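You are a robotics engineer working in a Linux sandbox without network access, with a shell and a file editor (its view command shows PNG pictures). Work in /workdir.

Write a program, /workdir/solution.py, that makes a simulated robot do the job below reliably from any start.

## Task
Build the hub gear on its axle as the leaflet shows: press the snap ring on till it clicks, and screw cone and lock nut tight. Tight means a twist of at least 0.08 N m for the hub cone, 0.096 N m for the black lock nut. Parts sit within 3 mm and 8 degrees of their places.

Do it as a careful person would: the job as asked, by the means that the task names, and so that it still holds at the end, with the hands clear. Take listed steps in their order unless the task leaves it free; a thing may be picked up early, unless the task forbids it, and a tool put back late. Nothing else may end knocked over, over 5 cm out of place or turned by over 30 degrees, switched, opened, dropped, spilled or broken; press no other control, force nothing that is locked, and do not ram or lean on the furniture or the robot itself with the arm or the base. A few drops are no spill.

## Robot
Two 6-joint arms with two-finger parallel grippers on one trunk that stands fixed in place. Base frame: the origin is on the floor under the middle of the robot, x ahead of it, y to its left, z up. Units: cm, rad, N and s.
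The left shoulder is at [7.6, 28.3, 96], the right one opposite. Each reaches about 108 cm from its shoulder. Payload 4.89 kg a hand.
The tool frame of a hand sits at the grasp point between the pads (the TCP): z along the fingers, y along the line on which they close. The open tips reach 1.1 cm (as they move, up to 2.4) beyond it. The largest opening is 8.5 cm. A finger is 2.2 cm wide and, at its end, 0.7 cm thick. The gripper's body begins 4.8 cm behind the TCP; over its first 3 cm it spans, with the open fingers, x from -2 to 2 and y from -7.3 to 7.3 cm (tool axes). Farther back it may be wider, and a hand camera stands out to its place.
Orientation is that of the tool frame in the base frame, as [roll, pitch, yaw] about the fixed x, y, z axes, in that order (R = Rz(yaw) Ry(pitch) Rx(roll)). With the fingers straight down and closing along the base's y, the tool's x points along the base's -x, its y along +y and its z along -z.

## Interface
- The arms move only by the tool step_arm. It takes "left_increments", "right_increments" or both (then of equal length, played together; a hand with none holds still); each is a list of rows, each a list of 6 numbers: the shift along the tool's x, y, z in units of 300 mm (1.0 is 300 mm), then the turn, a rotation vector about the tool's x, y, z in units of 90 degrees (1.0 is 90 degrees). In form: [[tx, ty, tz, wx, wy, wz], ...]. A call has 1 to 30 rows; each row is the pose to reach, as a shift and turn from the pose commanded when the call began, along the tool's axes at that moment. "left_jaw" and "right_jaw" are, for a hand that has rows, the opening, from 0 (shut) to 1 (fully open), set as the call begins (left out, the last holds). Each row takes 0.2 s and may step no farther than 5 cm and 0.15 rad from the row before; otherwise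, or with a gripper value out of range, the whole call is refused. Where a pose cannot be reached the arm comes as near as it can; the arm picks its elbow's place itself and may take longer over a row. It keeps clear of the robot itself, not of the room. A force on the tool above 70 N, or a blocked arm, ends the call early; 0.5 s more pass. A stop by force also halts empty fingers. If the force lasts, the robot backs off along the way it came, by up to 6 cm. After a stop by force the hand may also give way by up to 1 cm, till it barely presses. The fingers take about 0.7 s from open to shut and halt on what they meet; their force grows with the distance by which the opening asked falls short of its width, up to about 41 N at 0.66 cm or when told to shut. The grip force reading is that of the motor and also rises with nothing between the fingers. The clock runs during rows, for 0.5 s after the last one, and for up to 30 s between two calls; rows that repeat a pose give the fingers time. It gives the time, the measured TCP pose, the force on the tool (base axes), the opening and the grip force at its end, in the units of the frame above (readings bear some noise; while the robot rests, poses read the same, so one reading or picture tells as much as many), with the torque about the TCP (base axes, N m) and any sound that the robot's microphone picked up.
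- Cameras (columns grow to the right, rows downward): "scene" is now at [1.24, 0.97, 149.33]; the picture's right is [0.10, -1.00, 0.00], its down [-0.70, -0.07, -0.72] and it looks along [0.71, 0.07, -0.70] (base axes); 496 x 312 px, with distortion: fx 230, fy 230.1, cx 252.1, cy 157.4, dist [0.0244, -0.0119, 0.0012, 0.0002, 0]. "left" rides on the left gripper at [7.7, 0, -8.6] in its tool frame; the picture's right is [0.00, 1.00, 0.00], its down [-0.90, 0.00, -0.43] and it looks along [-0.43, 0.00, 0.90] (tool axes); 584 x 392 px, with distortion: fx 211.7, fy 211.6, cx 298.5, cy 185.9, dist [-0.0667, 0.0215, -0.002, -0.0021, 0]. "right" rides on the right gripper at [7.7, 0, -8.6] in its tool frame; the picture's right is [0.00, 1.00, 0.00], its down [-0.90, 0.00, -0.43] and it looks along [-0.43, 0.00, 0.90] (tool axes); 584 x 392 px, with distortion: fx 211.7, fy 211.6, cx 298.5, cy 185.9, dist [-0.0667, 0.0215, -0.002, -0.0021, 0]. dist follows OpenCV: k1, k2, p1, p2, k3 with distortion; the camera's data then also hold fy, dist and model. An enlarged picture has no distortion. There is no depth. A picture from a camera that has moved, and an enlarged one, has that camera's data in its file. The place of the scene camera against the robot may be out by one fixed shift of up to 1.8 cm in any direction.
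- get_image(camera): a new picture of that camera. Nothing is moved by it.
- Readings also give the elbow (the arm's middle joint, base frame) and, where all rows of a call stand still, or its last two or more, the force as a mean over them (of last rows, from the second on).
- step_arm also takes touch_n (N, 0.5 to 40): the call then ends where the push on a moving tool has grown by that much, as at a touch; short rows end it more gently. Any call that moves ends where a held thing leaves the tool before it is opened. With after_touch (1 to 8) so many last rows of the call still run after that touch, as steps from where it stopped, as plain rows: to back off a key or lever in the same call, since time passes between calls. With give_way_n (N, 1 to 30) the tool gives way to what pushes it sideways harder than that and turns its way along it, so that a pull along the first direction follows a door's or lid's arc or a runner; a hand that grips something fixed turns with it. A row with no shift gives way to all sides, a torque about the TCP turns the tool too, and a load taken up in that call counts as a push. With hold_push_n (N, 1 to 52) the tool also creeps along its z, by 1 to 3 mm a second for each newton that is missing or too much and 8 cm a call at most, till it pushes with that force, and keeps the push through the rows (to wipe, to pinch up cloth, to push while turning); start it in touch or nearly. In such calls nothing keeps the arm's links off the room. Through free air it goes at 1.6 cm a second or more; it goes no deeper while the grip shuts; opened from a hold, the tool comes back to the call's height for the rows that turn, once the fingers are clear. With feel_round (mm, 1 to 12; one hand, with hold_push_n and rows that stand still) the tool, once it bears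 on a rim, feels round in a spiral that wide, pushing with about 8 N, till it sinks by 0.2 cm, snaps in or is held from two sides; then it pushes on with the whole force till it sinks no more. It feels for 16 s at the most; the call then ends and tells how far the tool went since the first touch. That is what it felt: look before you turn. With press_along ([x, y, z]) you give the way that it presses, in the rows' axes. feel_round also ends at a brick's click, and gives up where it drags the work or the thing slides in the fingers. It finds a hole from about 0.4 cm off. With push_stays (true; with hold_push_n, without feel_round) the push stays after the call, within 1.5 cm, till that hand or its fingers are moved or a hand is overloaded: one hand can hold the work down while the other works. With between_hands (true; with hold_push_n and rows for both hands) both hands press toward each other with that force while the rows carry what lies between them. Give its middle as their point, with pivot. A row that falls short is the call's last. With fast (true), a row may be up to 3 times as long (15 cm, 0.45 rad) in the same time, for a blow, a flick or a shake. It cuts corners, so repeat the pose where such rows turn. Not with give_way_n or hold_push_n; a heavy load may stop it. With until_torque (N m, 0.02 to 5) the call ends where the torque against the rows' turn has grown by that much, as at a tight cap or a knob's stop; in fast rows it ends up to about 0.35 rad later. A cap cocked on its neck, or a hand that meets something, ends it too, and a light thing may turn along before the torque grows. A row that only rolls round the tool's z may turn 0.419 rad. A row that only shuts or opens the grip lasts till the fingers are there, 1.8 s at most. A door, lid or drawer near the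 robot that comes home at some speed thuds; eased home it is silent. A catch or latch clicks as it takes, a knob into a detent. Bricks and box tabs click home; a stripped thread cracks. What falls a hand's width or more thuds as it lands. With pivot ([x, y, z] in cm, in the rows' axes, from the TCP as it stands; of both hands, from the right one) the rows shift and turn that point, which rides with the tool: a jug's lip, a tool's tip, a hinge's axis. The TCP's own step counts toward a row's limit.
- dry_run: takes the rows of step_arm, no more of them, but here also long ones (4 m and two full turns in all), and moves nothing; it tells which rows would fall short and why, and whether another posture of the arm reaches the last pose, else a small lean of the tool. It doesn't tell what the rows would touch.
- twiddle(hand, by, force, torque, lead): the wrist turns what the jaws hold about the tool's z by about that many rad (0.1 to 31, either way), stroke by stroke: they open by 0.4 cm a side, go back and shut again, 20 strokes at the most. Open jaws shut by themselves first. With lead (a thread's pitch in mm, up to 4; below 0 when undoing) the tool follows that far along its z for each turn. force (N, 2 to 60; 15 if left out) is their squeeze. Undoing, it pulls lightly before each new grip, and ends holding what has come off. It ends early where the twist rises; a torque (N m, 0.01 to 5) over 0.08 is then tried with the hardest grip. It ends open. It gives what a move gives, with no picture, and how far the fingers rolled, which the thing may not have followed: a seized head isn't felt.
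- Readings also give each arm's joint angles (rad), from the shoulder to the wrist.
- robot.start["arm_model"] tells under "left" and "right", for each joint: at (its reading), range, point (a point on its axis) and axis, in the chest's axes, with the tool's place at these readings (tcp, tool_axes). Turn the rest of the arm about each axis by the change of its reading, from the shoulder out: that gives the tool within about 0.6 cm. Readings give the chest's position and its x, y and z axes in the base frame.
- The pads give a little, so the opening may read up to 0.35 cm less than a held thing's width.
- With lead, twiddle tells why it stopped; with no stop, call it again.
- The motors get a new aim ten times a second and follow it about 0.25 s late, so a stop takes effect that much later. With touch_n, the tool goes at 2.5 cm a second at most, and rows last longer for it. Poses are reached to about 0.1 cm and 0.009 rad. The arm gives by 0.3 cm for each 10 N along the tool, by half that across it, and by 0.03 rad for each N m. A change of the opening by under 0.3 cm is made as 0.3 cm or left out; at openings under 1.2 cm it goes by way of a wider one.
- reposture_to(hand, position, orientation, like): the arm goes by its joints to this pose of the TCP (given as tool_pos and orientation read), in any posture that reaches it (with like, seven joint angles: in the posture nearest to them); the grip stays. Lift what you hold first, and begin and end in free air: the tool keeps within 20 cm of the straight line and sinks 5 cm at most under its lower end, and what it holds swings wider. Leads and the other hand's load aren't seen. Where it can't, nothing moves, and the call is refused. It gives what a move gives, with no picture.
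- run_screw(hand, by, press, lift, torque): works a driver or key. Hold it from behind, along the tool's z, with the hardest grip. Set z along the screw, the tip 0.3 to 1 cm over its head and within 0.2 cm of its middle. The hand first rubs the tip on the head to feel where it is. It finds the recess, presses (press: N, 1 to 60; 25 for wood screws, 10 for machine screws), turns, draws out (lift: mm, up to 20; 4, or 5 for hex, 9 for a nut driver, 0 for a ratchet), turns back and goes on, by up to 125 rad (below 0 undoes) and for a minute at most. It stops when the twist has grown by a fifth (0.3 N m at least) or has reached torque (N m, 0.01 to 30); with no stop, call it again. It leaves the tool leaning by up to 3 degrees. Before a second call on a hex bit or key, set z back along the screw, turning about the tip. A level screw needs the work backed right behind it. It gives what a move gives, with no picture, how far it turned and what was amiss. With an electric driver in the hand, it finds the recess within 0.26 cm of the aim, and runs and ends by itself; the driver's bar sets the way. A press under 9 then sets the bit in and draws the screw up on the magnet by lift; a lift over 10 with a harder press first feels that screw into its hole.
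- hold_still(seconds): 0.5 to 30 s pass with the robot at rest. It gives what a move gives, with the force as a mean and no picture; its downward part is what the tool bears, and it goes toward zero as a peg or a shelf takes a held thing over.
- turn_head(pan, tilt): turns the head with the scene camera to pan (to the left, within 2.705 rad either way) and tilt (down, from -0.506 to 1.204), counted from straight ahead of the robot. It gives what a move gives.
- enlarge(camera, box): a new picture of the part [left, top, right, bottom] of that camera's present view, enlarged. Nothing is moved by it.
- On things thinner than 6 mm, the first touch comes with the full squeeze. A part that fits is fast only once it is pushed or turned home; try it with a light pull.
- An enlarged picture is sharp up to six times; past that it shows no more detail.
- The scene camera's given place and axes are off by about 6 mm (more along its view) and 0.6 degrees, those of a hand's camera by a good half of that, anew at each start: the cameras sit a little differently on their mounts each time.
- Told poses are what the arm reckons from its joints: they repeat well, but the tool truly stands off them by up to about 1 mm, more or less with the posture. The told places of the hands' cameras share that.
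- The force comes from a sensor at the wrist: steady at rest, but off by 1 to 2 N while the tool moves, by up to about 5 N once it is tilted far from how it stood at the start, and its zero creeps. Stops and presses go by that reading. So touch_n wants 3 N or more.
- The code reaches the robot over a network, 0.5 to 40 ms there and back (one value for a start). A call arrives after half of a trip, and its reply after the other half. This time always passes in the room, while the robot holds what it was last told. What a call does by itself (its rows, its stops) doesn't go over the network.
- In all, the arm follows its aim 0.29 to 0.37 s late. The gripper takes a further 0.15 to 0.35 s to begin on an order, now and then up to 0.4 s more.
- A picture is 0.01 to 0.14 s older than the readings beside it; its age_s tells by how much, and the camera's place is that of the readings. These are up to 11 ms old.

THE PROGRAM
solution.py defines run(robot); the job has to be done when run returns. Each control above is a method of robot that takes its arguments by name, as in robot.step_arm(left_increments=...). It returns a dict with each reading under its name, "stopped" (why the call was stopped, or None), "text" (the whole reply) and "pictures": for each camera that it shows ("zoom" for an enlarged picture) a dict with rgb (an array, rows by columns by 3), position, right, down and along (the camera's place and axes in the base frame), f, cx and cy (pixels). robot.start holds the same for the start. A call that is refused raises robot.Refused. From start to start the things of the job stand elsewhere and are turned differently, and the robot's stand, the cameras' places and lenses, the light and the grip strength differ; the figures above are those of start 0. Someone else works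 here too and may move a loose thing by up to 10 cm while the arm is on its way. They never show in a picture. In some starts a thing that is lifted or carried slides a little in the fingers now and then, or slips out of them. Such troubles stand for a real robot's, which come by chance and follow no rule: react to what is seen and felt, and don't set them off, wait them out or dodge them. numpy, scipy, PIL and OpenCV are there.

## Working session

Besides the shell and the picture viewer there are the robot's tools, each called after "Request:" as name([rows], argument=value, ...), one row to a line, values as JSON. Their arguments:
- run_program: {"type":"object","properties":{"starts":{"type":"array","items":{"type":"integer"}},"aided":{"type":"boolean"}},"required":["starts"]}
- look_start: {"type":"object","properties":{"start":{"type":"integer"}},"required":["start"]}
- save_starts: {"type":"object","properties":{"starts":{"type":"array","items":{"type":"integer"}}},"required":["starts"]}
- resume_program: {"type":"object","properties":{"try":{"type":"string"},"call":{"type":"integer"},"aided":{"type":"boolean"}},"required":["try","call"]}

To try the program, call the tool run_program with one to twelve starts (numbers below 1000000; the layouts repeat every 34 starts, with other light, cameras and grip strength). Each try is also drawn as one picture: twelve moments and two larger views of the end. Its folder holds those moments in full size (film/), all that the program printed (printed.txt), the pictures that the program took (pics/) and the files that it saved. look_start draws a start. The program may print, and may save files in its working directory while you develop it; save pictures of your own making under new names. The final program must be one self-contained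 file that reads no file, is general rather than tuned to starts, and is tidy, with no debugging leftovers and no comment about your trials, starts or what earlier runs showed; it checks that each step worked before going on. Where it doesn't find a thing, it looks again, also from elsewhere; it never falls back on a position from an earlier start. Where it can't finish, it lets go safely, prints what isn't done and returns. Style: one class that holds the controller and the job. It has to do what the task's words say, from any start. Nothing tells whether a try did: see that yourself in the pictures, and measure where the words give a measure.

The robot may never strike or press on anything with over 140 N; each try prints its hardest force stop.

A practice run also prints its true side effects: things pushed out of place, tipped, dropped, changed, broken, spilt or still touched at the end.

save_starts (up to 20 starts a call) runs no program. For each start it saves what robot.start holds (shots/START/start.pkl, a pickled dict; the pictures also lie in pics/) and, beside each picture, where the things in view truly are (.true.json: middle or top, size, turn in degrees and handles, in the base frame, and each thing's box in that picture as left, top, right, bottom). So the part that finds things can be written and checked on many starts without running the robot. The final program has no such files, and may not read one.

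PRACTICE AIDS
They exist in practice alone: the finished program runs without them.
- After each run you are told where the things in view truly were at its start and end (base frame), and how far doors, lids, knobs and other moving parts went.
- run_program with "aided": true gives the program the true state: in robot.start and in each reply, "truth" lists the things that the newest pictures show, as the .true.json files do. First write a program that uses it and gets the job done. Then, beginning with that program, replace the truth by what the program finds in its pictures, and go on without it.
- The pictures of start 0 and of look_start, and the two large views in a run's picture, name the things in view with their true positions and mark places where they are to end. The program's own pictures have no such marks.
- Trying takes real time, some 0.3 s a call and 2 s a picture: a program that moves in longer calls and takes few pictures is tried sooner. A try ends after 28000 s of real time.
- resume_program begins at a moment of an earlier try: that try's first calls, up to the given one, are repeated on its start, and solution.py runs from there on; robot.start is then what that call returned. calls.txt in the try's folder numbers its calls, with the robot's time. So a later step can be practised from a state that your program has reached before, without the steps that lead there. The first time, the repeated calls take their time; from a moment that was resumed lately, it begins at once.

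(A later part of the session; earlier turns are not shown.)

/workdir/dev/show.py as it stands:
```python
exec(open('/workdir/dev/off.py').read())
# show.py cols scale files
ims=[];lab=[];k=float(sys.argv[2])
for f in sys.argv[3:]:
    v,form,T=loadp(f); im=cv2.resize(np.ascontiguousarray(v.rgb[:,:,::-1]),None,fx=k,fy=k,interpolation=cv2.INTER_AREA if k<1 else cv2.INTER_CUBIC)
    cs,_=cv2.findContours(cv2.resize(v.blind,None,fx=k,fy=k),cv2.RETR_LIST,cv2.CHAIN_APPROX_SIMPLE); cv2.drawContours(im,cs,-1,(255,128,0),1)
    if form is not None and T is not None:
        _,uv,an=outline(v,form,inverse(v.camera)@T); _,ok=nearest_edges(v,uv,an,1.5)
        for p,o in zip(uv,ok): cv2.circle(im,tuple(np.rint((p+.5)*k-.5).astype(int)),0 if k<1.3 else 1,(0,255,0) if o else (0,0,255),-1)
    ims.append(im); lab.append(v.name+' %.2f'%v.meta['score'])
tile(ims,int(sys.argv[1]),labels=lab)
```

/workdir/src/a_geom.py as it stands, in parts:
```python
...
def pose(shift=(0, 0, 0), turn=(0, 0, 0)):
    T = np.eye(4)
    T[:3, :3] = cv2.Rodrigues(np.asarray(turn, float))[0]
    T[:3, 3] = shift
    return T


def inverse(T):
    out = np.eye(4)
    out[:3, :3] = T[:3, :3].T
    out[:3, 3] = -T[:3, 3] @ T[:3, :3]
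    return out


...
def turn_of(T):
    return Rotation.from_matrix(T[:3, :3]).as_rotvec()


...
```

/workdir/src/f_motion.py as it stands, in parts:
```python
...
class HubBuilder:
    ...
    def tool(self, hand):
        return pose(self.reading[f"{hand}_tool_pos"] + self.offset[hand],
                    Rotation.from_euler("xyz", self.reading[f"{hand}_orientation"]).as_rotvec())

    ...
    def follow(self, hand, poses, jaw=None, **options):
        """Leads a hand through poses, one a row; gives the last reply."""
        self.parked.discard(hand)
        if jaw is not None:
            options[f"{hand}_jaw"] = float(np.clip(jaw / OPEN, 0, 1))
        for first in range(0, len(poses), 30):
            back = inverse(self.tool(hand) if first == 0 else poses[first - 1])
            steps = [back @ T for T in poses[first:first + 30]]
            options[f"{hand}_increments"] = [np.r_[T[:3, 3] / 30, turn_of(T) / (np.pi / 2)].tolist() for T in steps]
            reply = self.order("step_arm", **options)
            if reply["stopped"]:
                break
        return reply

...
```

Request:
run_program(starts=[11], aided=true)

```text
start 11: the program ran to its end; ended at 787 s after 440 calls; force stops 0; side effects: none; picture: runs/007_start11/film.png
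truly, at the start (base frame, cm): planet carrier middle [81.1, 3.1, 76.6], turned -95.0 degrees; sun gear middle [82.3, 9.3, 76.1], turned -95.0 degrees; planet gear middle [67.2, 1.6, 76.1], turned -95.0 degrees; planet gear middle [67.6, 6.6, 76.1], turned -95.0 degrees; planet gear middle [68.1, 11.6, 76.1], turned -95.0 degrees; planet gear middle [68.5, 16.6, 76.1], turned -95.0 degrees; carrier plate middle [73.7, 3.0, 76.4], turned -95.0 degrees; gear ring middle [81.8, 18.4, 76.3], turned -95.0 degrees; clutch middle [75.0, 10.2, 76.2], turned -95.0 degrees; clutch spring middle [74.9, 25.4, 74.7], turned 24.0 degrees; spring collar middle [71.7, 21.6, 76.2], turned -95.0 degrees; ball ring middle [66.4, -10.0, 75.9], turned 171.0 degrees; ball cage middle [78.4, -26.8, 76.3], turned -95.0 degrees; driver middle [80.4, -37.5, 76.3], turned -83.0 degrees; hub sprocket middle [68.6, -18.3, 76.1], turned -95.0 degrees; lock washer middle [63.2, -29.2, 76.2], turned -95.0 degrees
truly, at the end (base frame, cm): planet carrier middle [76.7, -7.4, 80.8], turned -92.0 degrees; sun gear middle [76.7, -7.4, 81.0], turned -18.0 degrees; planet gear middle [77.8, -6.4, 81.0], turned -102.0 degrees; planet gear middle [75.6, -6.3, 81.0], turned -168.0 degrees; planet gear middle [75.5, -8.5, 81.0], turned -91.0 degrees; planet gear middle [77.7, -8.6, 81.0], turned 154.0 degrees; carrier plate middle [76.7, -7.4, 81.9], turned -93.0 degrees; gear ring middle [76.6, -7.4, 81.6], turned 130.0 degrees; clutch middle [76.6, -7.4, 82.8], turned 175.0 degrees; clutch spring middle [76.7, -7.4, 84.0], turned -143.0 degrees; spring collar middle [76.7, -7.4, 84.9], turned 36.0 degrees; ball ring middle [76.6, -7.4, 83.0], turned 175.0 degrees; ball cage middle [76.7, -7.3, 83.5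], turned -74.0 degrees; driver middle [76.8, -7.3, 84.4], turned -49.0 degrees; hub sprocket middle [76.8, -7.3, 84.5], turned -95.0 degrees; lock washer middle [63.2, -29.2, 76.2], turned -95.0 degrees
```

```bash
cd /workdir && cut -c1-200 runs/007_start11/log.txt | grep -v STATE
```

```text
[20 33s 23r] calibrated right [-0.325  0.154 -0.381 -0.006  0.001  0.004 -0.04   0.019 -0.02   0.   ] 22 0.373 0.904
[22 36s 25r] 001_cone 0
[24 39s 27r] 002_cone 0
[26 43s 30r] 003_cone 0
[29 51s 35r] 004_cone 0
[31 54s 37r] 005_cone 0
[33 58s 39r] 006_cone 0
[61 111s 76r] calibrated left [-0.098 -0.316  0.693 -0.006 -0.003  0.004  0.066 -0.018  0.021 -0.002] 33 0.385 1.128
[61 111s 76r] PLAN planet carrier left 1.909 lean 23.0 drop 0 spare 2.733
[63 115s 79r] 007_pre_planet_carrier 0.584 [-0.089  0.009  0.   ]
[65 118s 81r] down None [ 0.046 -0.071  0.052] [-1.5 -1.   0.6]
[66 120s 85r] grip 5.64 50.2 [ 0.021 -0.092  0.052] [-1.3 -0.8  1.3]
[68 122s 88r] 008_held_planet_carrier 0.559 [0.067 0.056 0.021] [ 0.471  0.383 -0.234] TRUE [ 3.57 10.81] z [3.5 6.3] yaw 0 tilt 0
[70 126s 92r] 009_held_planet_carrier 0.561 [-0.004  0.001  0.027] [0.22  0.035 0.154] TRUE [-4.38 -0.33] z [14.4 17.2] yaw 0 tilt 0
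[71 126s 93r] 010_guide_axle 0.694 [0.    0.042 0.005] [0. 0. 0.]
[76 132s 98r] aligned [ 0.048  0.015 -0.001] [-0.7 -1.3 -0.6] drop 0
[77 133s 101r]   stage None [0.024 0.034 0.04 ] [-1.3 -0.9  0.1] TRUE [0.1  0.07] z [12.2 15.1] yaw 0 tilt 1
[78 136s 107r]    >> step_arm ["stopped in row 8 (left hand): the force on the tool changed by as much as was asked; the commanded pose now lies on the row's line, as far along as the tool got"]
[78 136s 107r]   stage stopped in row 8 (left hand): the force on the tool changed by as much as was asked; the commanded pose now lies on the row's line, as far along as the tool got [0.034 0.024 3.8
[79 136s 107r] 011_stuck 0
[80 145s 142r]    >> step_arm ['the left tool went since the first touch: [0.07, -0.16, -3.87]']
[80 145s 142r]   felt [ 0.094 -0.216  1.67 ] [-4.9  3.1  2.3] TRUE [ 0.11 -0.03] z [5.4 8.8] yaw -2 tilt 5
[81 146s 146r] released 6.12 [-0.7 -1.2  0.5] None
[84 150s 148r] 012_after_planet_carrier 0.606 [-0.025 -0.033  0.252] [ 0.65   0.594 -1.119] TRUE [ 0.01 -0.04] z [4.2 6.9] yaw -1 tilt 0
[84 150s 149r] PLAN sun gear left 2.473 lean 23.0 drop 1.1 spare 3.441
[86 156s 152r] 013_pre_sun_gear 0.86 [0.013 0.009 0.   ]
[88 159s 154r] down None [0.009 0.024 0.016] [-0.7 -1.2  1.2]
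[89 160s 156r] grip 1.48 50.7 [0.007 0.014 0.026] [-0.7 -0.6  1.2]
[91 162s 159r] 014_held_sun_gear 0.766 [-0.08   0.004 -0.001] [0.245 0.076 0.275] TRUE [ 4.22 17.1 ] z [3.9 4.9] yaw 0 tilt 0
[94 175s 172r] 015_held_sun_gear 0.774 [ 0.024  0.014 -0.   ] [0.067 0.02  0.026] TRUE [-0.27  3.15] z [14.6 15.6] yaw 67 tilt 0
[95 175s 173r] 016_guide_axle 0.777 [ 0.002 -0.018  0.005] [0. 0. 0.]
[100 181s 178r] aligned [-0.012  0.078 -0.092] [ 0.  -0.7 -0.2] drop 1.3
[101 183s 181r]   stage None [0.057 0.005 0.061] [ 3.2 -1.7  0.7] TRUE [ 0.01 -0.04] z [12.5 13.5] yaw 67 tilt 1
[102 185s 187r]    >> step_arm ["stopped in row 6 (left hand): the force on the tool changed by as much as was asked; the commanded pose now lies on the row's line, as far along as the tool got"]
[102 185s 187r]   stage stopped in row 6 (left hand): the force on the tool changed by as much as was asked; the commanded pose now lies on the row's line, as far along as the tool got [0.057 0.015 4.
[103 185s 188r] 017_stuck 0
[104 188s 199r]    >> step_arm ['the left tool went since the first touch: [-0.01, 0.0, -0.64]', 'stopped in row 2 (left hand): it sank and bears again, or is held from two sides; the commanded pose i
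[104 188s 199r]   felt [ 0.197 -0.075  4.611] [-0.8 -0.5  0.6] TRUE [ 0.11 -0.03] z [ 9.9 10.9] yaw 67 tilt 1
[105 189s 201r] released 1.88 [ 0.2 -0.5  0.3] None
[108 193s 203r] 018_after_sun_gear 0.77 [0.011 0.017 0.239] [ 0.571  0.11  -1.098] TRUE [ 0.01 -0.04] z [5.3 6.3] yaw 66 tilt 0
[108 193s 204r] PLAN planet gear 1 right 0.922 lean 5.0 drop 0 spare 2.069
[112 210s 214r] 019_pre_planet_gear_1 0.924 [ 0.031 -0.051  0.   ]
[114 212s 216r] down None [ 0.    -0.055 -0.061] [-0.2 -0.3  0.2]
[115 214s 220r] grip 1.48 51.3 [ 0.    -0.055 -0.061] [-0.6  0.5  0.4]
[117 216s 224r] 020_held_planet_gear_1 0.921 [ 0.071 -0.003 -0.003] [ 0.027 -0.054 -0.108] TRUE [-10.15   8.1 ] z [3.9 4.9] yaw 0 tilt 0
[119 220s 228r] 021_held_planet_gear_1 0.911 [0.042 0.023 0.006] [ 0.08  -0.043  0.056] TRUE [1.01 1.05] z [14.5 15.5] yaw 0 tilt 0
[120 220s 229r] 022_guide_planet_carrier 0.399 [ 0.053 -0.043  0.01 ] [ 0.     0.    -0.979]
[125 226s 234r] aligned [-0.033 -0.013  0.05 ] [ 0.   0.3 -0.3] drop 0
[126 227s 235r]   stage None [ 0.087 -0.007  0.022] [ 0.1  0.3 -0.3] TRUE [1.21 1.07] z [12.3 13.3] yaw -1 tilt 0
[127 230s 239r]   stage None [-0.003  0.013 -0.038] [-0.2  0.5 -0.3] TRUE [1.11 1.06] z [7.1 8.1] yaw -1 tilt 0
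[128 233s 246r]   stage None [-0.023 -0.067  0.052] [0.  0.6 1.3] TRUE [1.11 1.06] z [5.3 6.3] yaw -1 tilt 0
[129 234s 251r] released 1.88 [0.1 0.3 0.3] None
[132 238s 256r] 023_after_planet_gear_1 0.651 [-0.006 -0.006 -0.   ] [ 0.195 -0.118 -0.098] TRUE [1.11 1.06] z [5.3 6.3] yaw -1 tilt 0
[132 238s 257r] PLAN planet gear 2 right 0.732 lean 5.0 drop 0 spare 2.665
[134 245s 261r] 024_pre_planet_gear_2 0.917 [ 0.054 -0.023  0.   ]
[136 248s 263r] down None [-0.074  0.021 -0.055] [ 0.  -0.2  0.5]
[137 249s 266r] grip 1.52 50.9 [-0.074  0.021 -0.055] [-0.1  0.1  0.2]
[139 251s 269r] 025_held_planet_gear_2 0.923 [ 0.014  0.001 -0.003] [-0.124  0.021 -0.036] TRUE [-10.19  13.11] z [3.9 4.9] yaw 0 tilt 0
[141 256s 275r] 026_held_planet_gear_2 0.86 [-0.019 -0.054 -0.001] [ 0.011  0.033 -0.016] TRUE [ 1.62 -0.1 ] z [14.5 15.5] yaw -67 tilt 0
[142 256s 275r] 027_guide_planet_carrier 0.503 [-0.015 -0.149  0.004] [ 0.     0.    -1.459]
[147 262s 280r] aligned [ 0.042 -0.026 -0.03 ] [ 0.7 -0.4 -0.1] drop 0.55
[148 264s 281r]   stage None [ 0.03   0.023 -0.023] [0.6 0.  0.1] TRUE [-0.99  1.08] z [12.3 13.3] yaw -69 tilt 0
[149 268s 284r]   stage None [-0.05  -0.017  0.013] [ 0.4 -0.2 -0.1] TRUE [-1.09  1.07] z [7.2 8.2] yaw -69 tilt 0
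[150 269s 288r]    >> step_arm ["stopped in row 5 (right hand): the force on the tool changed by as much as was asked; the commanded pose now lies on the row's line, as far along as the tool got"]
[150 269s 288r]   stage stopped in row 5 (right hand): the force on the tool changed by as much as was asked; the commanded pose now lies on the row's line, as far along as the tool got [-0.03  -0.017
[151 269s 288r] 028_stuck 0
[152 286s 363r]    >> step_arm ['the right tool went since the first touch: [-0.32, -0.28, -0.02]', 'stopped in row 2 (right hand): it sank and bears again, or is held from two sides; the commanded po
[152 286s 363r]   felt [-0.28  -0.277  0.133] [-0.3 -0.1  0.9] TRUE [-1.27  0.75] z [5.3 6.3] yaw -70 tilt 0
[153 288s 370r] released 1.88 [ 0.2  0.5 -0.5] None
[156 292s 376r] 029_after_planet_gear_2 0.759 [ 0.197 -0.086  0.045] [ 0.542 -0.693 -2.214] TRUE [-1.08  0.87] z [5.3 6.3] yaw -71 tilt 0
[156 292s 376r] PLAN planet gear 3 right 0.674 lean 5.0 drop 0.55 spare 2.417
[158 298s 380r] 030_pre_planet_gear_3 0.897 [ 0.068 -0.047  0.   ]
[160 300s 381r] down None [ 0.019  0.024 -0.082] [0.  0.  0.5]
[161 302s 385r] grip 1.48 50.3 [ 0.019  0.024 -0.082] [0.2 0.  0.4]
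[163 304s 388r] 031_held_planet_gear_3 0.941 [ 0.007  0.031 -0.002] [ 0.127 -0.022 -0.009] TRUE [-10.13  18.14] z [3.9 4.9] yaw 0 tilt 0
[165 308s 393r] 032_held_planet_gear_3 0.317 [-0.085 -0.101 -0.001] [-0.057 -0.245 -0.25 ] TRUE [1.45 0.69] z [14.2 15.4] yaw 0 tilt 6
[166 308s 393r] 033_guide_planet_carrier 0.323 [ 0.173 -0.092  0.003] [0.    0.    0.124]
[171 314s 399r] aligned [-0.006 -0.06  -0.037] [-0.2 -0.4 -0.1] drop 1.1
[172 316s 400r]   stage None [0.031 0.026 0.027] [-0.1 -0.3 -0.1] TRUE [-0.91 -1.03] z [12.  13.2] yaw 1 tilt 6
[173 319s 404r]   stage None [-0.039 -0.054 -0.016] [-0.2 -0.5  0.6] TRUE [-0.9  -1.13] z [6.8 8. ] yaw 0 tilt 6
[174 321s 409r]    >> step_arm ["stopped in row 3 (right hand): the force on the tool changed by as much as was asked; the commanded pose now lies on the row's line, as far along as the tool got"]
[174 321s 409r]   stage stopped in row 3 (right hand): the force on the tool changed by as much as was asked; the commanded pose now lies on the row's line, as far along as the tool got [-0.029 -0.064
[175 321s 409r] 034_stuck 0
[176 324s 423r]    >> step_arm ['the right tool went since the first touch: [-0.03, -0.06, -0.56]', 'stopped in row 2 (right hand): it sank and bears again, or is held from two sides; the commanded po
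[176 324s 423r]   felt [-0.029 -0.084  1.394] [0.  0.2 0.8] TRUE [-0.89 -1.22] z [6.1 7.4] yaw 1 tilt 8
[177 326s 426r] released 1.92 [0.3 0.2 0.1] None
[180 330s 429r] 035_after_planet_gear_3 0.826 [ 0.011 -0.04   0.051] [ 0.504 -0.719 -0.438] TRUE [-0.99 -1.23] z [5.3 6.3] yaw 0 tilt 0
[180 330s 431r] PLAN planet gear 4 right 1.971 lean 16.0 drop 0.9 spare 2.789
[183 343s 438r] 036_pre_planet_gear_4 0.799 [ 0.045 -0.017  0.   ]
[185 345s 440r] down None [ 0.045 -0.011 -0.004] [-0.6  0.3  0. ]
[186 347s 444r] grip 1.48 50.7 [ 0.042  0.002 -0.015] [-0.6  0.5  0.6]
[188 349s 447r] 037_held_planet_gear_4 0.808 [-0.038  0.018  0.001] [-0.217  0.09  -0.262] TRUE [-10.17  23.15] z [3.9 4.9] yaw 0 tilt 0
[191 362s 461r] 038_held_planet_gear_4 0.847 [ 0.013 -0.023  0.005] [ 0.054 -0.219  0.11 ] TRUE [-3.82 -4.49] z [14.6 15.6] yaw -112 tilt 1
[192 362s 461r] 039_guide_planet_carrier 0.384 [ 0.095 -0.002  0.007] [0.    0.    1.238]
[197 368s 467r] aligned [-0.101 -0.004 -0.006] [ 0.9  0.2 -0.4] drop 0.9
[198 370s 468r]   stage None [ 0.088 -0.042 -0.042] [ 0.7  0.2 -0.5] TRUE [ 1.31 -1.13] z [12.2 13.2] yaw -111 tilt 0
[199 373s 472r]   stage None [-0.002 -0.022  0.07 ] [ 0.9  0.6 -0.5] TRUE [ 1.21 -1.14] z [7.2 8.2] yaw -111 tilt 0
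[200 375s 474r]   stage None [ 0.008 -0.012 -0.01 ] [ 0.6  0.7 -0.3] TRUE [ 1.31 -1.13] z [6.  7.1] yaw -111 tilt 1
[201 376s 475r] released 1.88 [ 0.5  0.8 -0.2] None
[204 381s 478r] 040_after_planet_gear_4 0.855 [0.012 0.023 0.128] [-0.381 -0.014  0.379] TRUE [ 1.31 -1.13] z [5.3 6.3] yaw -111 tilt 0
[204 381s 478r] PLAN carrier plate right 0.287 lean 5.0 drop 0 spare 3.113
[206 388s 482r] 041_pre_carrier_plate 0.696 [ 0.058 -0.019  0.   ]
[208 391s 484r] down None [0.03  0.021 0.076] [0.2 0.5 0.1]
[209 393s 490r] grip 4.4 50.6 [0.034 0.012 0.065] [-0.1  0.5  0.2]
[211 395s 494r] 042_held_carrier_plate 0.7 [-0.043 -0.014 -0.001] [ 0.345  0.024 -0.274] TRUE [-3.7  10.07] z [4.2 5.1] yaw 0 tilt 0
[213 399s 499r] 043_held_carrier_plate 0.64 [0.176 0.099 0.032] [ 1.369 -0.233 -0.347] TRUE [1.32 0.98] z [14.7 15.7] yaw 0 tilt 1
[214 399s 499r] 044_guide_planet_carrier 0.437 [ 0.111 -0.058  0.011] [0.   0.   0.82]
[219 405s 504r] aligned [ 0.002 -0.044  0.042] [ 0.4  0.6 -0.6] drop 0
[220 406s 507r]   stage None [0.051 0.02  0.029] [ 1.5  0.2 -0.5] TRUE [ 0.01 -0.04] z [12.5 13.5] yaw 1 tilt 1
[221 409s 517r]    >> step_arm ["stopped in row 9 (right hand): the force on the tool changed by as much as was asked; the commanded pose now lies on the row's line, as far along as the tool got"]
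[221 409s 517r]   stage stopped in row 9 (right hand): the force on the tool changed by as much as was asked; the commanded pose now lies on the row's line, as far along as the tool got [0.061 0.03  1
[222 409s 518r] 045_stuck 0
[223 414s 537r]    >> step_arm ['the right tool went since the first touch: [0.1, 0.01, -3.08]', 'stopped in row 2 (right hand): it sank and bears again, or is held from two sides; the commanded pose 
[223 414s 537r]   felt [0.171 0.01  0.519] [0.  0.3 1. ] TRUE [ 0.11 -0.03] z [6.7 7.9] yaw 1 tilt 3
[224 415s 540r] released 4.8 [0.  0.2 0. ] None
[227 419s 543r] 046_after_carrier_plate 0.642 [-0.002 -0.058  0.013] [ 0.358 -0.489  0.183] TRUE [ 0.11 -0.03] z [6.3 7.2] yaw 2 tilt 0
[227 419s 544r] PLAN gear ring left 2.119 lean 23.0 drop 0 spare 2.626
[230 432s 551r] 047_pre_gear_ring 0.741 [-0.057  0.001  0.   ]
[232 434s 552r] down None [ 0.079  0.    -0.01 ] [ 0.8  0.6 -1. ]
[233 437s 563r] grip 5.68 49.8 [ 0.067 -0.006 -0.015] [ 0.8  0.7 -1. ]
[235 439s 568r] 048_held_gear_ring 0.772 [ 0.013 -0.004  0.016] [-0.045  0.088 -0.   ] TRUE [ 2.83 26.01] z [3.4 5.6] yaw 0 tilt 0
[239 454s 583r] 049_held_gear_ring 0.737 [ 0.023 -0.007  0.017] [0.105 0.013 0.   ] TRUE [ 0.26 -2.93] z [14.4 16.6] yaw -136 tilt 0
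[240 454s 583r] 050_guide_carrier_plate 0.585 [-0.1    0.012  0.009] [0.    0.    1.187]
[245 460s 588r] aligned [ 0.011  0.104 -0.031] [-0.9 -1.  -0.5] drop 0
[246 462s 590r]   stage None [0.025 0.038 0.043] [-0.8 -1.  -0.4] TRUE [0.1  0.07] z [12.3 14.5] yaw -136 tilt 0
[247 465s 592r]   stage None [ 0.035 -0.002 -0.057] [-1.  -0.9  0. ] TRUE [ 0.11 -0.03] z [7.  9.2] yaw -136 tilt 0
[248 468s 600r]   stage None [-0.015  0.028  0.163] [-0.6 -1.   3.1] TRUE [-0.    0.06] z [5.3 7.5] yaw -135 tilt 0
[249 469s 606r] released 6.12 [-0.9 -0.4  1. ] None
[252 473s 609r] 051_after_gear_ring 0.753 [-0.033 -0.008  0.2  ] [ 0.011  0.224 -0.   ] TRUE [-0.    0.06] z [5.3 7.5] yaw -135 tilt 0
[252 473s 609r] PLAN clutch left 1.807 lean 23.0 drop 0 spare 2.714
[255 486s 616r] 052_pre_clutch 0.77 [ 0.045 -0.03   0.   ]
[257 488s 618r] down None [ 0.025  0.023 -0.071] [ 0.6  1.3 -0.1]
[258 490s 625r] grip 3.0 50.9 [ 0.033  0.023 -0.09 ] [0.8 1.1 0. ]
[260 492s 629r] 053_held_clutch 0.795 [0.033 0.034 0.007] [ 0.308  0.253 -0.02 ] TRUE [-3.13 17.35] z [4.1 5. ] yaw 0 tilt 0
[262 498s 635r] 054_held_clutch 0.868 [-0.001 -0.018  0.007] [-0.253  0.253 -0.071] TRUE [-0.4   4.54] z [14.4 15.4] yaw -90 tilt 1
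[263 498s 635r] 055_guide_axle 0.784 [ 0.056 -0.048  0.007] [0. 0. 0.]
[268 504s 640r] aligned [-0.024 -0.034 -0.004] [-0.5 -1.1  0.2] drop 0
[269 506s 642r]   stage None [ 0.05   0.016 -0.016] [-0.3 -0.8 -0.4] TRUE [ 0.11 -0.03] z [12.3 13.2] yaw -90 tilt 1
[270 508s 644r]   stage None [ 0.01  -0.004  0.024] [-0.1 -0.3  0. ] TRUE [ 0.11 -0.03] z [ 9. 10.] yaw -90 tilt 0
[271 511s 650r]   stage None [-0.04   0.006  0.104] [ 0.  -0.3  2.6] TRUE [ 0.11 -0.03] z [7.2 8.1] yaw -90 tilt 0
[272 512s 666r] released 3.36 [-0.3 -1.  -0.4] None
[275 517s 675r] 056_after_clutch 0.636 [-0.01  -0.002  0.147] [ 0.836  0.077 -1.056] TRUE [ 0.11 -0.03] z [7.2 8.1] yaw -90 tilt 0
[275 517s 675r] PLAN clutch spring left 1.811 lean 23.0 drop 0 spare 3.394
[278 526s 681r] 057_pre_clutch_spring 0.53 [0.103 0.031 0.   ]
[280 529s 682r] down None [-0.023 -0.037  0.026] [ 0.8  0.2 -0.5]
[281 531s 684r] grip 1.44 50.2 [-0.019 -0.048  0.038] [ 1.   0.  -0.3]
[283 533s 686r] 058_held_clutch_spring 0.465 [0.093 0.012 0.005] [ 0.255  0.108 -0.109] TRUE [-4.68 32.57] z [2.4 3.8] yaw 119 tilt 0
[286 545s 698r] 059_held_clutch_spring 0.425 [-0.162  0.053  0.004] [ 0.275 -0.059  0.185] TRUE [-3.69 -2.48] z [14.6 16. ] yaw -46 tilt 1
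[287 545s 698r] 060_guide_axle 0.576 [ 0.052 -0.026  0.003] [0. 0. 0.]
[292 551s 704r] aligned [-0.026  0.016 -0.089] [-1.  -0.5  0.8] drop 0
[293 553s 705r]   stage None [ 0.045  0.002 -0.059] [-0.9 -0.5  0.7] TRUE [ 0.21 -0.02] z [12.2 13.7] yaw -47 tilt 1
[294 555s 708r]   stage None [-0.035  0.012  0.001] [-1.2 -0.6  0.7] TRUE [ 0.11 -0.03] z [ 9.9 11.4] yaw -47 tilt 1
[295 558s 715r]   stage None [0.055 0.012 0.091] [-1.  -1.1  2.5] TRUE [ 0.11 -0.03] z [8.1 9.5] yaw -47 tilt 1
[296 559s 729r] released 1.8 [-1.3 -1.   0.7] None
[299 563s 732r] 061_after_clutch_spring 0.408 [-0.169  0.066 -0.017] [-0.092  0.164 -0.132] TRUE [ 0.11 -0.03] z [8.1 9.5] yaw -47 tilt 0
[299 563s 734r] PLAN spring collar left 1.597 lean 23.0 drop 0 spare 2.911
[302 574s 741r] 062_pre_spring_collar 0.697 [0.07  0.004 0.   ]
[304 576s 742r] down None [ 0.012  0.082 -0.048] [-0.4  0.8  0.4]
[305 578s 761r] grip 1.52 50.5 [-0.019 -0.056 -0.051] [-0.1  0.9  0.8]
[307 580s 773r] 063_held_spring_collar 0.638 [ 0.029 -0.04   0.005] [ 0.302  0.278 -0.   ] TRUE [-7.42 28.42] z [4.2 4.6] yaw 0 tilt 0
[310 590s 783r] 064_held_spring_collar 0.74 [-0.033  0.014  0.008] [ 0.113 -0.047  0.   ] TRUE [3.79 2.6 ] z [14.6 15. ] yaw 135 tilt 0
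[311 590s 783r] 065_guide_axle 0.75 [ 0.045 -0.046  0.005] [0. 0. 0.]
[316 595s 789r] aligned [ 0.009  0.077 -0.106] [-0.6 -0.9  0.8] drop 0
[317 597s 791r]   stage None [ 0.016 -0.002 -0.029] [-1.1 -1.1  0.6] TRUE [ 0.11 -0.03] z [12.2 12.7] yaw 135 tilt 1
[318 598s 793r]   stage None [ 0.046  0.018 -0.019] [-0.6 -0.6  0.4] TRUE [ 0.11 -0.03] z [11.3 11.7] yaw 135 tilt 0
[319 601s 829r]   stage None [ 0.016 -0.022  0.091] [0.5 1.2 2.4] TRUE [ 0.12 -0.13] z [9.5 9.9] yaw 135 tilt 0
[320 603s 845r] released 1.92 [-0.7 -0.9  1.3] None
[323 606s 848r] 066_after_spring_collar 0.619 [-0.001  0.014  0.126] [-0.121  0.156  0.   ] TRUE [ 0.12 -0.13] z [9.5 9.9] yaw 135 tilt 0
[323 606s 849r] PLAN ball ring right 0.597 lean 5.0 drop 0 spare 3.719
[327 623s 858r] 067_pre_ball_ring 0.709 [0.021 0.024 0.   ]
[329 626s 859r] down None [-0.039  0.023  0.015] [-0.7  0.5 -0.4]
[330 628s 882r] grip 5.72 50.3 [-0.031  0.026  0.004] [-0.4  0.6 -0.4]
[332 630s 887r] 068_held_ball_ring 0.609 [0.002 0.01  0.003] [-0.09 -0.08  0.  ] TRUE [-9.92 -3.53] z [3.5 4.8] yaw -94 tilt 0
[334 633s 892r] 069_held_ball_ring 0.609 [-0.003  0.004 -0.001] [-0.165  0.158  0.   ] TRUE [1.26 2.78] z [14.5 15.9] yaw -90 tilt 0
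[335 633s 892r] 070_guide_gear_ring 0.809 [ 0.048 -0.001  0.043] [0. 0. 0.]
[340 639s 898r] aligned [-0.002  0.039  0.028] [ 0.1  0.3 -1.9] drop 0
[341 641s 900r]   stage None [ 0.047  0.027 -0.008] [-0.3  0.8 -1.5] TRUE [-0.    0.06] z [12.3 13.6] yaw -90 tilt 0
[342 644s 902r]   stage None [ 0.047 -0.043 -0.018] [-0.1  0.3 -1.5] TRUE [ 0.01 -0.04] z [ 8.8 10.2] yaw -90 tilt 1
[343 647s 920r]    >> step_arm ["stopped in row 10 (right hand): the force on the tool changed by as much as was asked; the commanded pose now lies on the row's line, as far along as the tool got"]
[343 647s 920r]   stage stopped in row 10 (right hand): the force on the tool changed by as much as was asked; the commanded pose now lies on the row's line, as far along as the tool got [-0.023 -0.01
[344 647s 921r] 071_stuck 0
[345 648s 929r] released 6.16 [-0.3  0.2 -0.3] None
[348 652s 932r] 072_after_ball_ring 0.534 [-0.044  0.078  0.116] [0.624 0.78  0.   ] TRUE [ 0.01 -0.04] z [7.1 8.5] yaw -91 tilt 0
[348 652s 934r] PLAN ball cage right 0.733 lean 5.0 drop 0.9 spare 3.809
[350 659s 938r] 073_pre_ball_cage 0.769 [ 0.002 -0.03   0.   ]
[352 662s 940r] down None [ 0.058 -0.033 -0.034] [ 0.6  0.7 -0.2]
[353 664s 963r] grip 4.72 50.5 [ 0.066 -0.034 -0.055] [ 0.5  0.4 -0.1]
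[355 666s 971r] 074_held_ball_cage 0.633 [ 0.002 -0.045 -0.001] [-0.009  0.037 -0.093] TRUE [  3.51 -19.31] z [4.3 4.8] yaw 0 tilt 0
[357 670s 976r] 075_held_ball_cage 0.615 [ 0.003 -0.003  0.002] [ 0.262 -0.015 -0.052] TRUE [1.32 0.98] z [14.4 15. ] yaw 20 tilt 0
[358 670s 976r] 076_guide_ball_ring 0.486 [-0.036  0.11   0.007] [0. 0. 0.]
[363 676s 980r] aligned [ 0.013  0.001 -0.002] [ 0.2  0.3 -0.6] drop 0.7
[364 678s 982r]   stage None [-0.013  0.008  0.031] [-0.1  0.5 -0.4] TRUE [0.1  0.07] z [12.3 12.9] yaw 20 tilt 0
[365 680s 983r]   stage None [ 0.047 -0.002  0.001] [ 0.1  0.5 -0.3] TRUE [ 0.21 -0.02] z [ 9.7 10.3] yaw 20 tilt 1
[366 682s 1002r]    >> step_arm ["stopped in row 7 (right hand): the force on the tool changed by as much as was asked; the commanded pose now lies on the row's line, as far along as the tool got"]
[366 682s 1002r]   stage stopped in row 7 (right hand): the force on the tool changed by as much as was asked; the commanded pose now lies on the row's line, as far along as the tool got [0.057 0.008 
[367 682s 1004r] 077_stuck 0
[368 684s 1019r] released 5.08 [0.4 0.8 0.1] None
[371 688s 1021r] 078_after_ball_cage 0.536 [-0.02   0.008  0.105] [ 0.306 -1.335  0.289] TRUE [-0.09 -0.05] z [8.  8.5] yaw 21 tilt 0
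[371 688s 1021r] PLAN driver right 0.288 lean 5.0 drop 0 spare 3.518
[373 694s 1025r] 079_pre_driver 0.824 [ 0.014 -0.046  0.   ]
[375 697s 1026r] down None [ 0.011 -0.037  0.01 ] [0.2 0.5 0. ]
[376 698s 1044r] grip 3.36 49.7 [ 0.021 -0.038  0.019] [ 0.2  0.1 -0.2]
[378 701s 1054r] 080_held_driver 0.806 [ 0.028 -0.073  0.005] [ 0.15  -0.251  0.   ] TRUE [  6.55 -29.78] z [3.5 5.8] yaw 12 tilt 0
[380 706s 1059r] 081_held_driver 0.802 [-0.011  0.021  0.017] [-0.046 -0.03  -0.   ] TRUE [1.12 0.96] z [14.4 16.8] yaw 45 tilt 0
[381 706s 1059r] 082_guide_ball_cage 0.531 [-0.031  0.024  0.   ] [0.    0.    0.111]
[386 711s 1064r] aligned [0.06  0.014 0.034] [ 0.1  0.3 -1.6] drop 0
[387 713s 1065r]   stage None [-0.027 -0.031  0.041] [-0.2  0.6 -1.6] TRUE [ 0.01 -0.04] z [12.3 14.6] yaw 45 tilt 0
[388 715s 1069r]   stage None [ 0.023  0.079 -0.009] [ 0.1  0.3 -1.7] TRUE [-0.    0.06] z [ 9.8 12.1] yaw 45 tilt 0
[389 718s 1101r]    >> step_arm ["stopped in row 10 (right hand): the force on the tool changed by as much as was asked; the commanded pose now lies on the row's line, as far along as the tool got"]
[389 718s 1101r]   stage stopped in row 10 (right hand): the force on the tool changed by as much as was asked; the commanded pose now lies on the row's line, as far along as the tool got [0.073 0.019
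[390 718s 1103r] 083_stuck 0
[391 720s 1119r] released 3.8 [ 0.2  0.4 -0.3] None
[394 723s 1121r] 084_after_driver 0.574 [ 0.263 -0.065  0.076] [-0.197 -1.438 -0.   ] TRUE [0.1  0.07] z [ 8.1 10.4] yaw 45 tilt 0
[394 723s 1121r] PLAN hub sprocket right 0.281 lean 5.0 drop 0 spare 3.622
[396 727s 1124r] 085_pre_hub_sprocket 0.851 [ 0.021 -0.025  0.   ]
[398 730s 1125r] down None [ 0.056 -0.08   0.023] [-0.2  0.4 -0.2]
[399 732s 1159r] grip 4.36 49.6 [ 0.063 -0.088 -0.028] [ 0.   0.5 -0.1]
[401 734s 1170r] 086_held_hub_sprocket 0.791 [ 0.031 -0.095  0.007] [ 0.249 -0.102  0.061] TRUE [ -7.  -11.7] z [4.  4.9] yaw 0 tilt 0
[403 738s 1174r] 087_held_hub_sprocket 0.755 [-0.016  0.008 -0.   ] [-0.025  0.234 -0.168] TRUE [ 3.98 -1.8 ] z [14.5 15.4] yaw 0 tilt 0
[404 738s 1175r] 088_guide_driver 0.606 [ 0.108 -0.048  0.009] [0. 0. 0.]
[409 744s 1180r] aligned [ 0.048 -0.103 -0.051] [ 0.2  0.9 -1.2] drop 0
[410 746s 1182r]   stage None [0.036 0.049 0.006] [-0.2  0.5 -1.2] TRUE [0.19 0.18] z [12.3 13.3] yaw 0 tilt 0
[411 748s 1183r]   stage None [-0.064 -0.021 -0.004] [-0.4  0.9 -1. ] TRUE [0.1  0.07] z [10.6 11.5] yaw 0 tilt 0
[412 750s 1212r]    >> step_arm ["stopped in row 10 (right hand): the force on the tool changed by as much as was asked; the commanded pose now lies on the row's line, as far along as the tool got"]
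[412 750s 1212r]   stage stopped in row 10 (right hand): the force on the tool changed by as much as was asked; the commanded pose now lies on the row's line, as far along as the tool got [0.016 0.059
[413 750s 1213r] 089_stuck 0
[414 752s 1235r] released 4.84 [ 0.1  0.5 -0.2] None
[417 756s 1238r] 090_after_hub_sprocket 0.618 [0.198 0.087 0.073] [ 0.587 -0.781  0.123] TRUE [0.2  0.08] z [8.9 9.8] yaw 0 tilt 0
[417 756s 1238r] PLAN snap ring right 0.304 lean 5.0 drop 0 spare 3.72
[419 759s 1240r] 091_pre_snap_ring 0.957 [ 0.012 -0.038  0.   ]
[421 762s 1242r] down None [-0.019  0.014 -0.023] [-0.3  0.4 -0.3]
[422 764s 1272r] grip 4.44 50.7 [-0.028  0.012 -0.022] [-0.2  0.3  0.2]
[424 766s 1284r] 092_held_snap_ring 0.984 [0.002 0.008 0.004] [ 0.312  0.012 -0.003] 
[426 771s 1290r] 093_held_snap_ring 0.921 [ 0.004 -0.016 -0.001] [-0.096  0.033 -0.007] 
[427 771s 1290r] 094_guide_driver 0.565 [ 0.132 -0.043  0.006] [0. 0. 0.]
[432 776s 1297r] aligned [0.052 0.015 0.042] [-0.2  0.5 -0.7] drop 0
[433 778s 1299r]   stage None [-0.03  -0.054 -0.026] [-0.1  0.5 -0.5] 
[434 780s 1301r]   stage None [-0.01   0.056  0.054] [-0.3  0.7 -0.4] 
[435 782s 1318r]    >> step_arm ["stopped in row 10 (right hand): the force on the tool changed by as much as was asked; the commanded pose now lies on the row's line, as far along as the tool got"]
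[435 782s 1318r]   stage stopped in row 10 (right hand): the force on the tool changed by as much as was asked; the commanded pose now lies on the row's line, as far along as the tool got [-0.02  -0.0
[436 782s 1319r] 095_stuck 0
[437 784s 1336r] released 4.92 [ 0.   0.1 -0.1] None
[440 787s 1338r] 096_after_snap_ring 0.639 [0.328 0.17  0.022] [ 0.477 -1.016 -0.002] 
```

```bash
cd /workdir && cat > dev/rep.py <<'E'
exec(open('/workdir/dev/off.py').read())
import re
def replies(run):
    out=[]
    for blk in open(run+'/replies.txt').read().split('## ')[1:]:
        L=blk.strip().split('\n'); n,c,a=L[0].split(' ',2); d=dict(n=int(n),control=c,args=eval(a),other=[])
        for l in L[1:]:
            k,_,v=l.partition(': ')
            try: d[k]=eval(v)
            except Exception: d['other'].append(l)
        out.append(d)
    return out
def tool(d,h): return pose(d[h+'_tool_pos'],Rotation.from_euler('xyz',d[h+'_orientation']).as_rotvec())
E
cat > dev/t.py <<'E'
exec(open('dev/rep.py').read())
R=replies('runs/007_start11'); h='right'; C=None
for d in R:
    if not 392<=d['n']<=412 or h+'_increments' not in d['args']: continue
    M=tool(d,h)
    if C is None: C=M; continue
    k,x=d['args'][h+'_increments']; x=np.array(x); step=C[:3,:3]@x[:3]*30; C=C@pose(x[:3]*30,x[3:]*np.pi/2)
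    print(d['n'],k,'step',step.round(2),'err',(M-C)[:3,3].round(2),turn_of(M@inverse(C)).round(4),d[h+'_joint angles'])
E
python3 dev/t.py; python3 dev/show.py 4 0.8 runs/007_start11/00[1-6]*.pkl runs/007_start11/0{28,32,34,46,66,78,84,90,95,96}*.pkl
```

```text
393 6 step [ 1.47 -0.38 -1.5 ] err [-0.03 -0.01 -0.  ] [-0.001  0.001  0.   ] [0.265, 0.668, 0.0, 1.449, 2.517, 1.538, -0.079]
395 13 step [ -9.46 -10.51  -8.79] err [ 0.08 -0.02  0.  ] [-0.004 -0.004  0.002] [0.161, 0.604, 0.0, 1.693, 2.388, 1.574, -0.016]
397 3 step [-0.1  -0.01 -2.51] err [0.1  0.01 0.04] [-0.006 -0.001  0.006] [0.161, 0.644, 0.0, 1.702, 2.428, 1.571, -0.016]
398 2 step [-0.01 -0.04 -1.01] err [ 0.06 -0.08  0.01] [0.001 0.002 0.001] [0.155, 0.66, 0.0, 1.71, 2.456, 1.562, -0.01]
399 2 step [0. 0. 0.] err [ 0.05 -0.09  0.06] [-0.001  0.003  0.001] [0.157, 0.658, 0.0, 1.71, 2.456, 1.564, -0.01]
400 7 step [-0.01 -0.    3.5 ] err [ 0.07 -0.07  0.04] [0.001 0.002 0.   ] [0.157, 0.6, 0.0, 1.695, 2.382, 1.564, -0.01]
402 15 step [11.86  8.8  10.53] err [0.04 0.02 0.  ] [-0.    -0.     0.002] [0.248, 0.791, 0.0, 1.045, 1.92, 1.578, 0.079]
405 3 step [-3.68  2.2  -0.58] err [ 0.03  0.01 -0.  ] [-0.002  0.002  0.   ] [0.288, 0.735, 0.0, 1.162, 1.979, 1.58, 0.119]
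406 2 step [ 0.01  0.   -0.85] err [0.05 0.03 0.03] [-0.003  0.004 -0.001] [0.288, 0.742, 0.0, 1.171, 1.997, 1.58, 0.119]
407 2 step [-0.01 -0.02 -0.04] err [0.05 0.03 0.01] [-0.005 -0.001  0.007] [0.29, 0.738, 0.0, 1.182, 2.011, 1.583, 0.11]
408 2 step [-0.01 -0.01  0.02] err [ 0.08  0.05 -0.02] [-0.007  0.001  0.005] [0.288, 0.742, 0.0, 1.173, 1.998, 1.58, 0.119]
409 2 step [-0.03 -0.01  0.03] err [ 0.04 -0.06  0.02] [0.    0.002 0.005] [0.284, 0.737, 0.0, 1.18, 2.004, 1.571, 0.115]
410 5 step [ 0.04  0.11 -0.8 ] err [ 0.08 -0.01  0.03] [-0.002 -0.003  0.005] [0.29, 0.745, 0.0, 1.187, 2.023, 1.585, 0.119]
411 6 step [-0.04 -0.05 -1.76] err [ 0.02 -0.04  0.03] [-0.004 -0.001  0.003] [0.288, 0.763, 0.0, 1.203, 2.047, 1.58, 0.117]
412 10 step [ 0.06  0.03 -1.95] err [0.04 0.01 0.29] [-0.004  0.001  0.002] [0.288, 0.782, 0.0, 1.215, 2.08, 1.58, 0.119]
```

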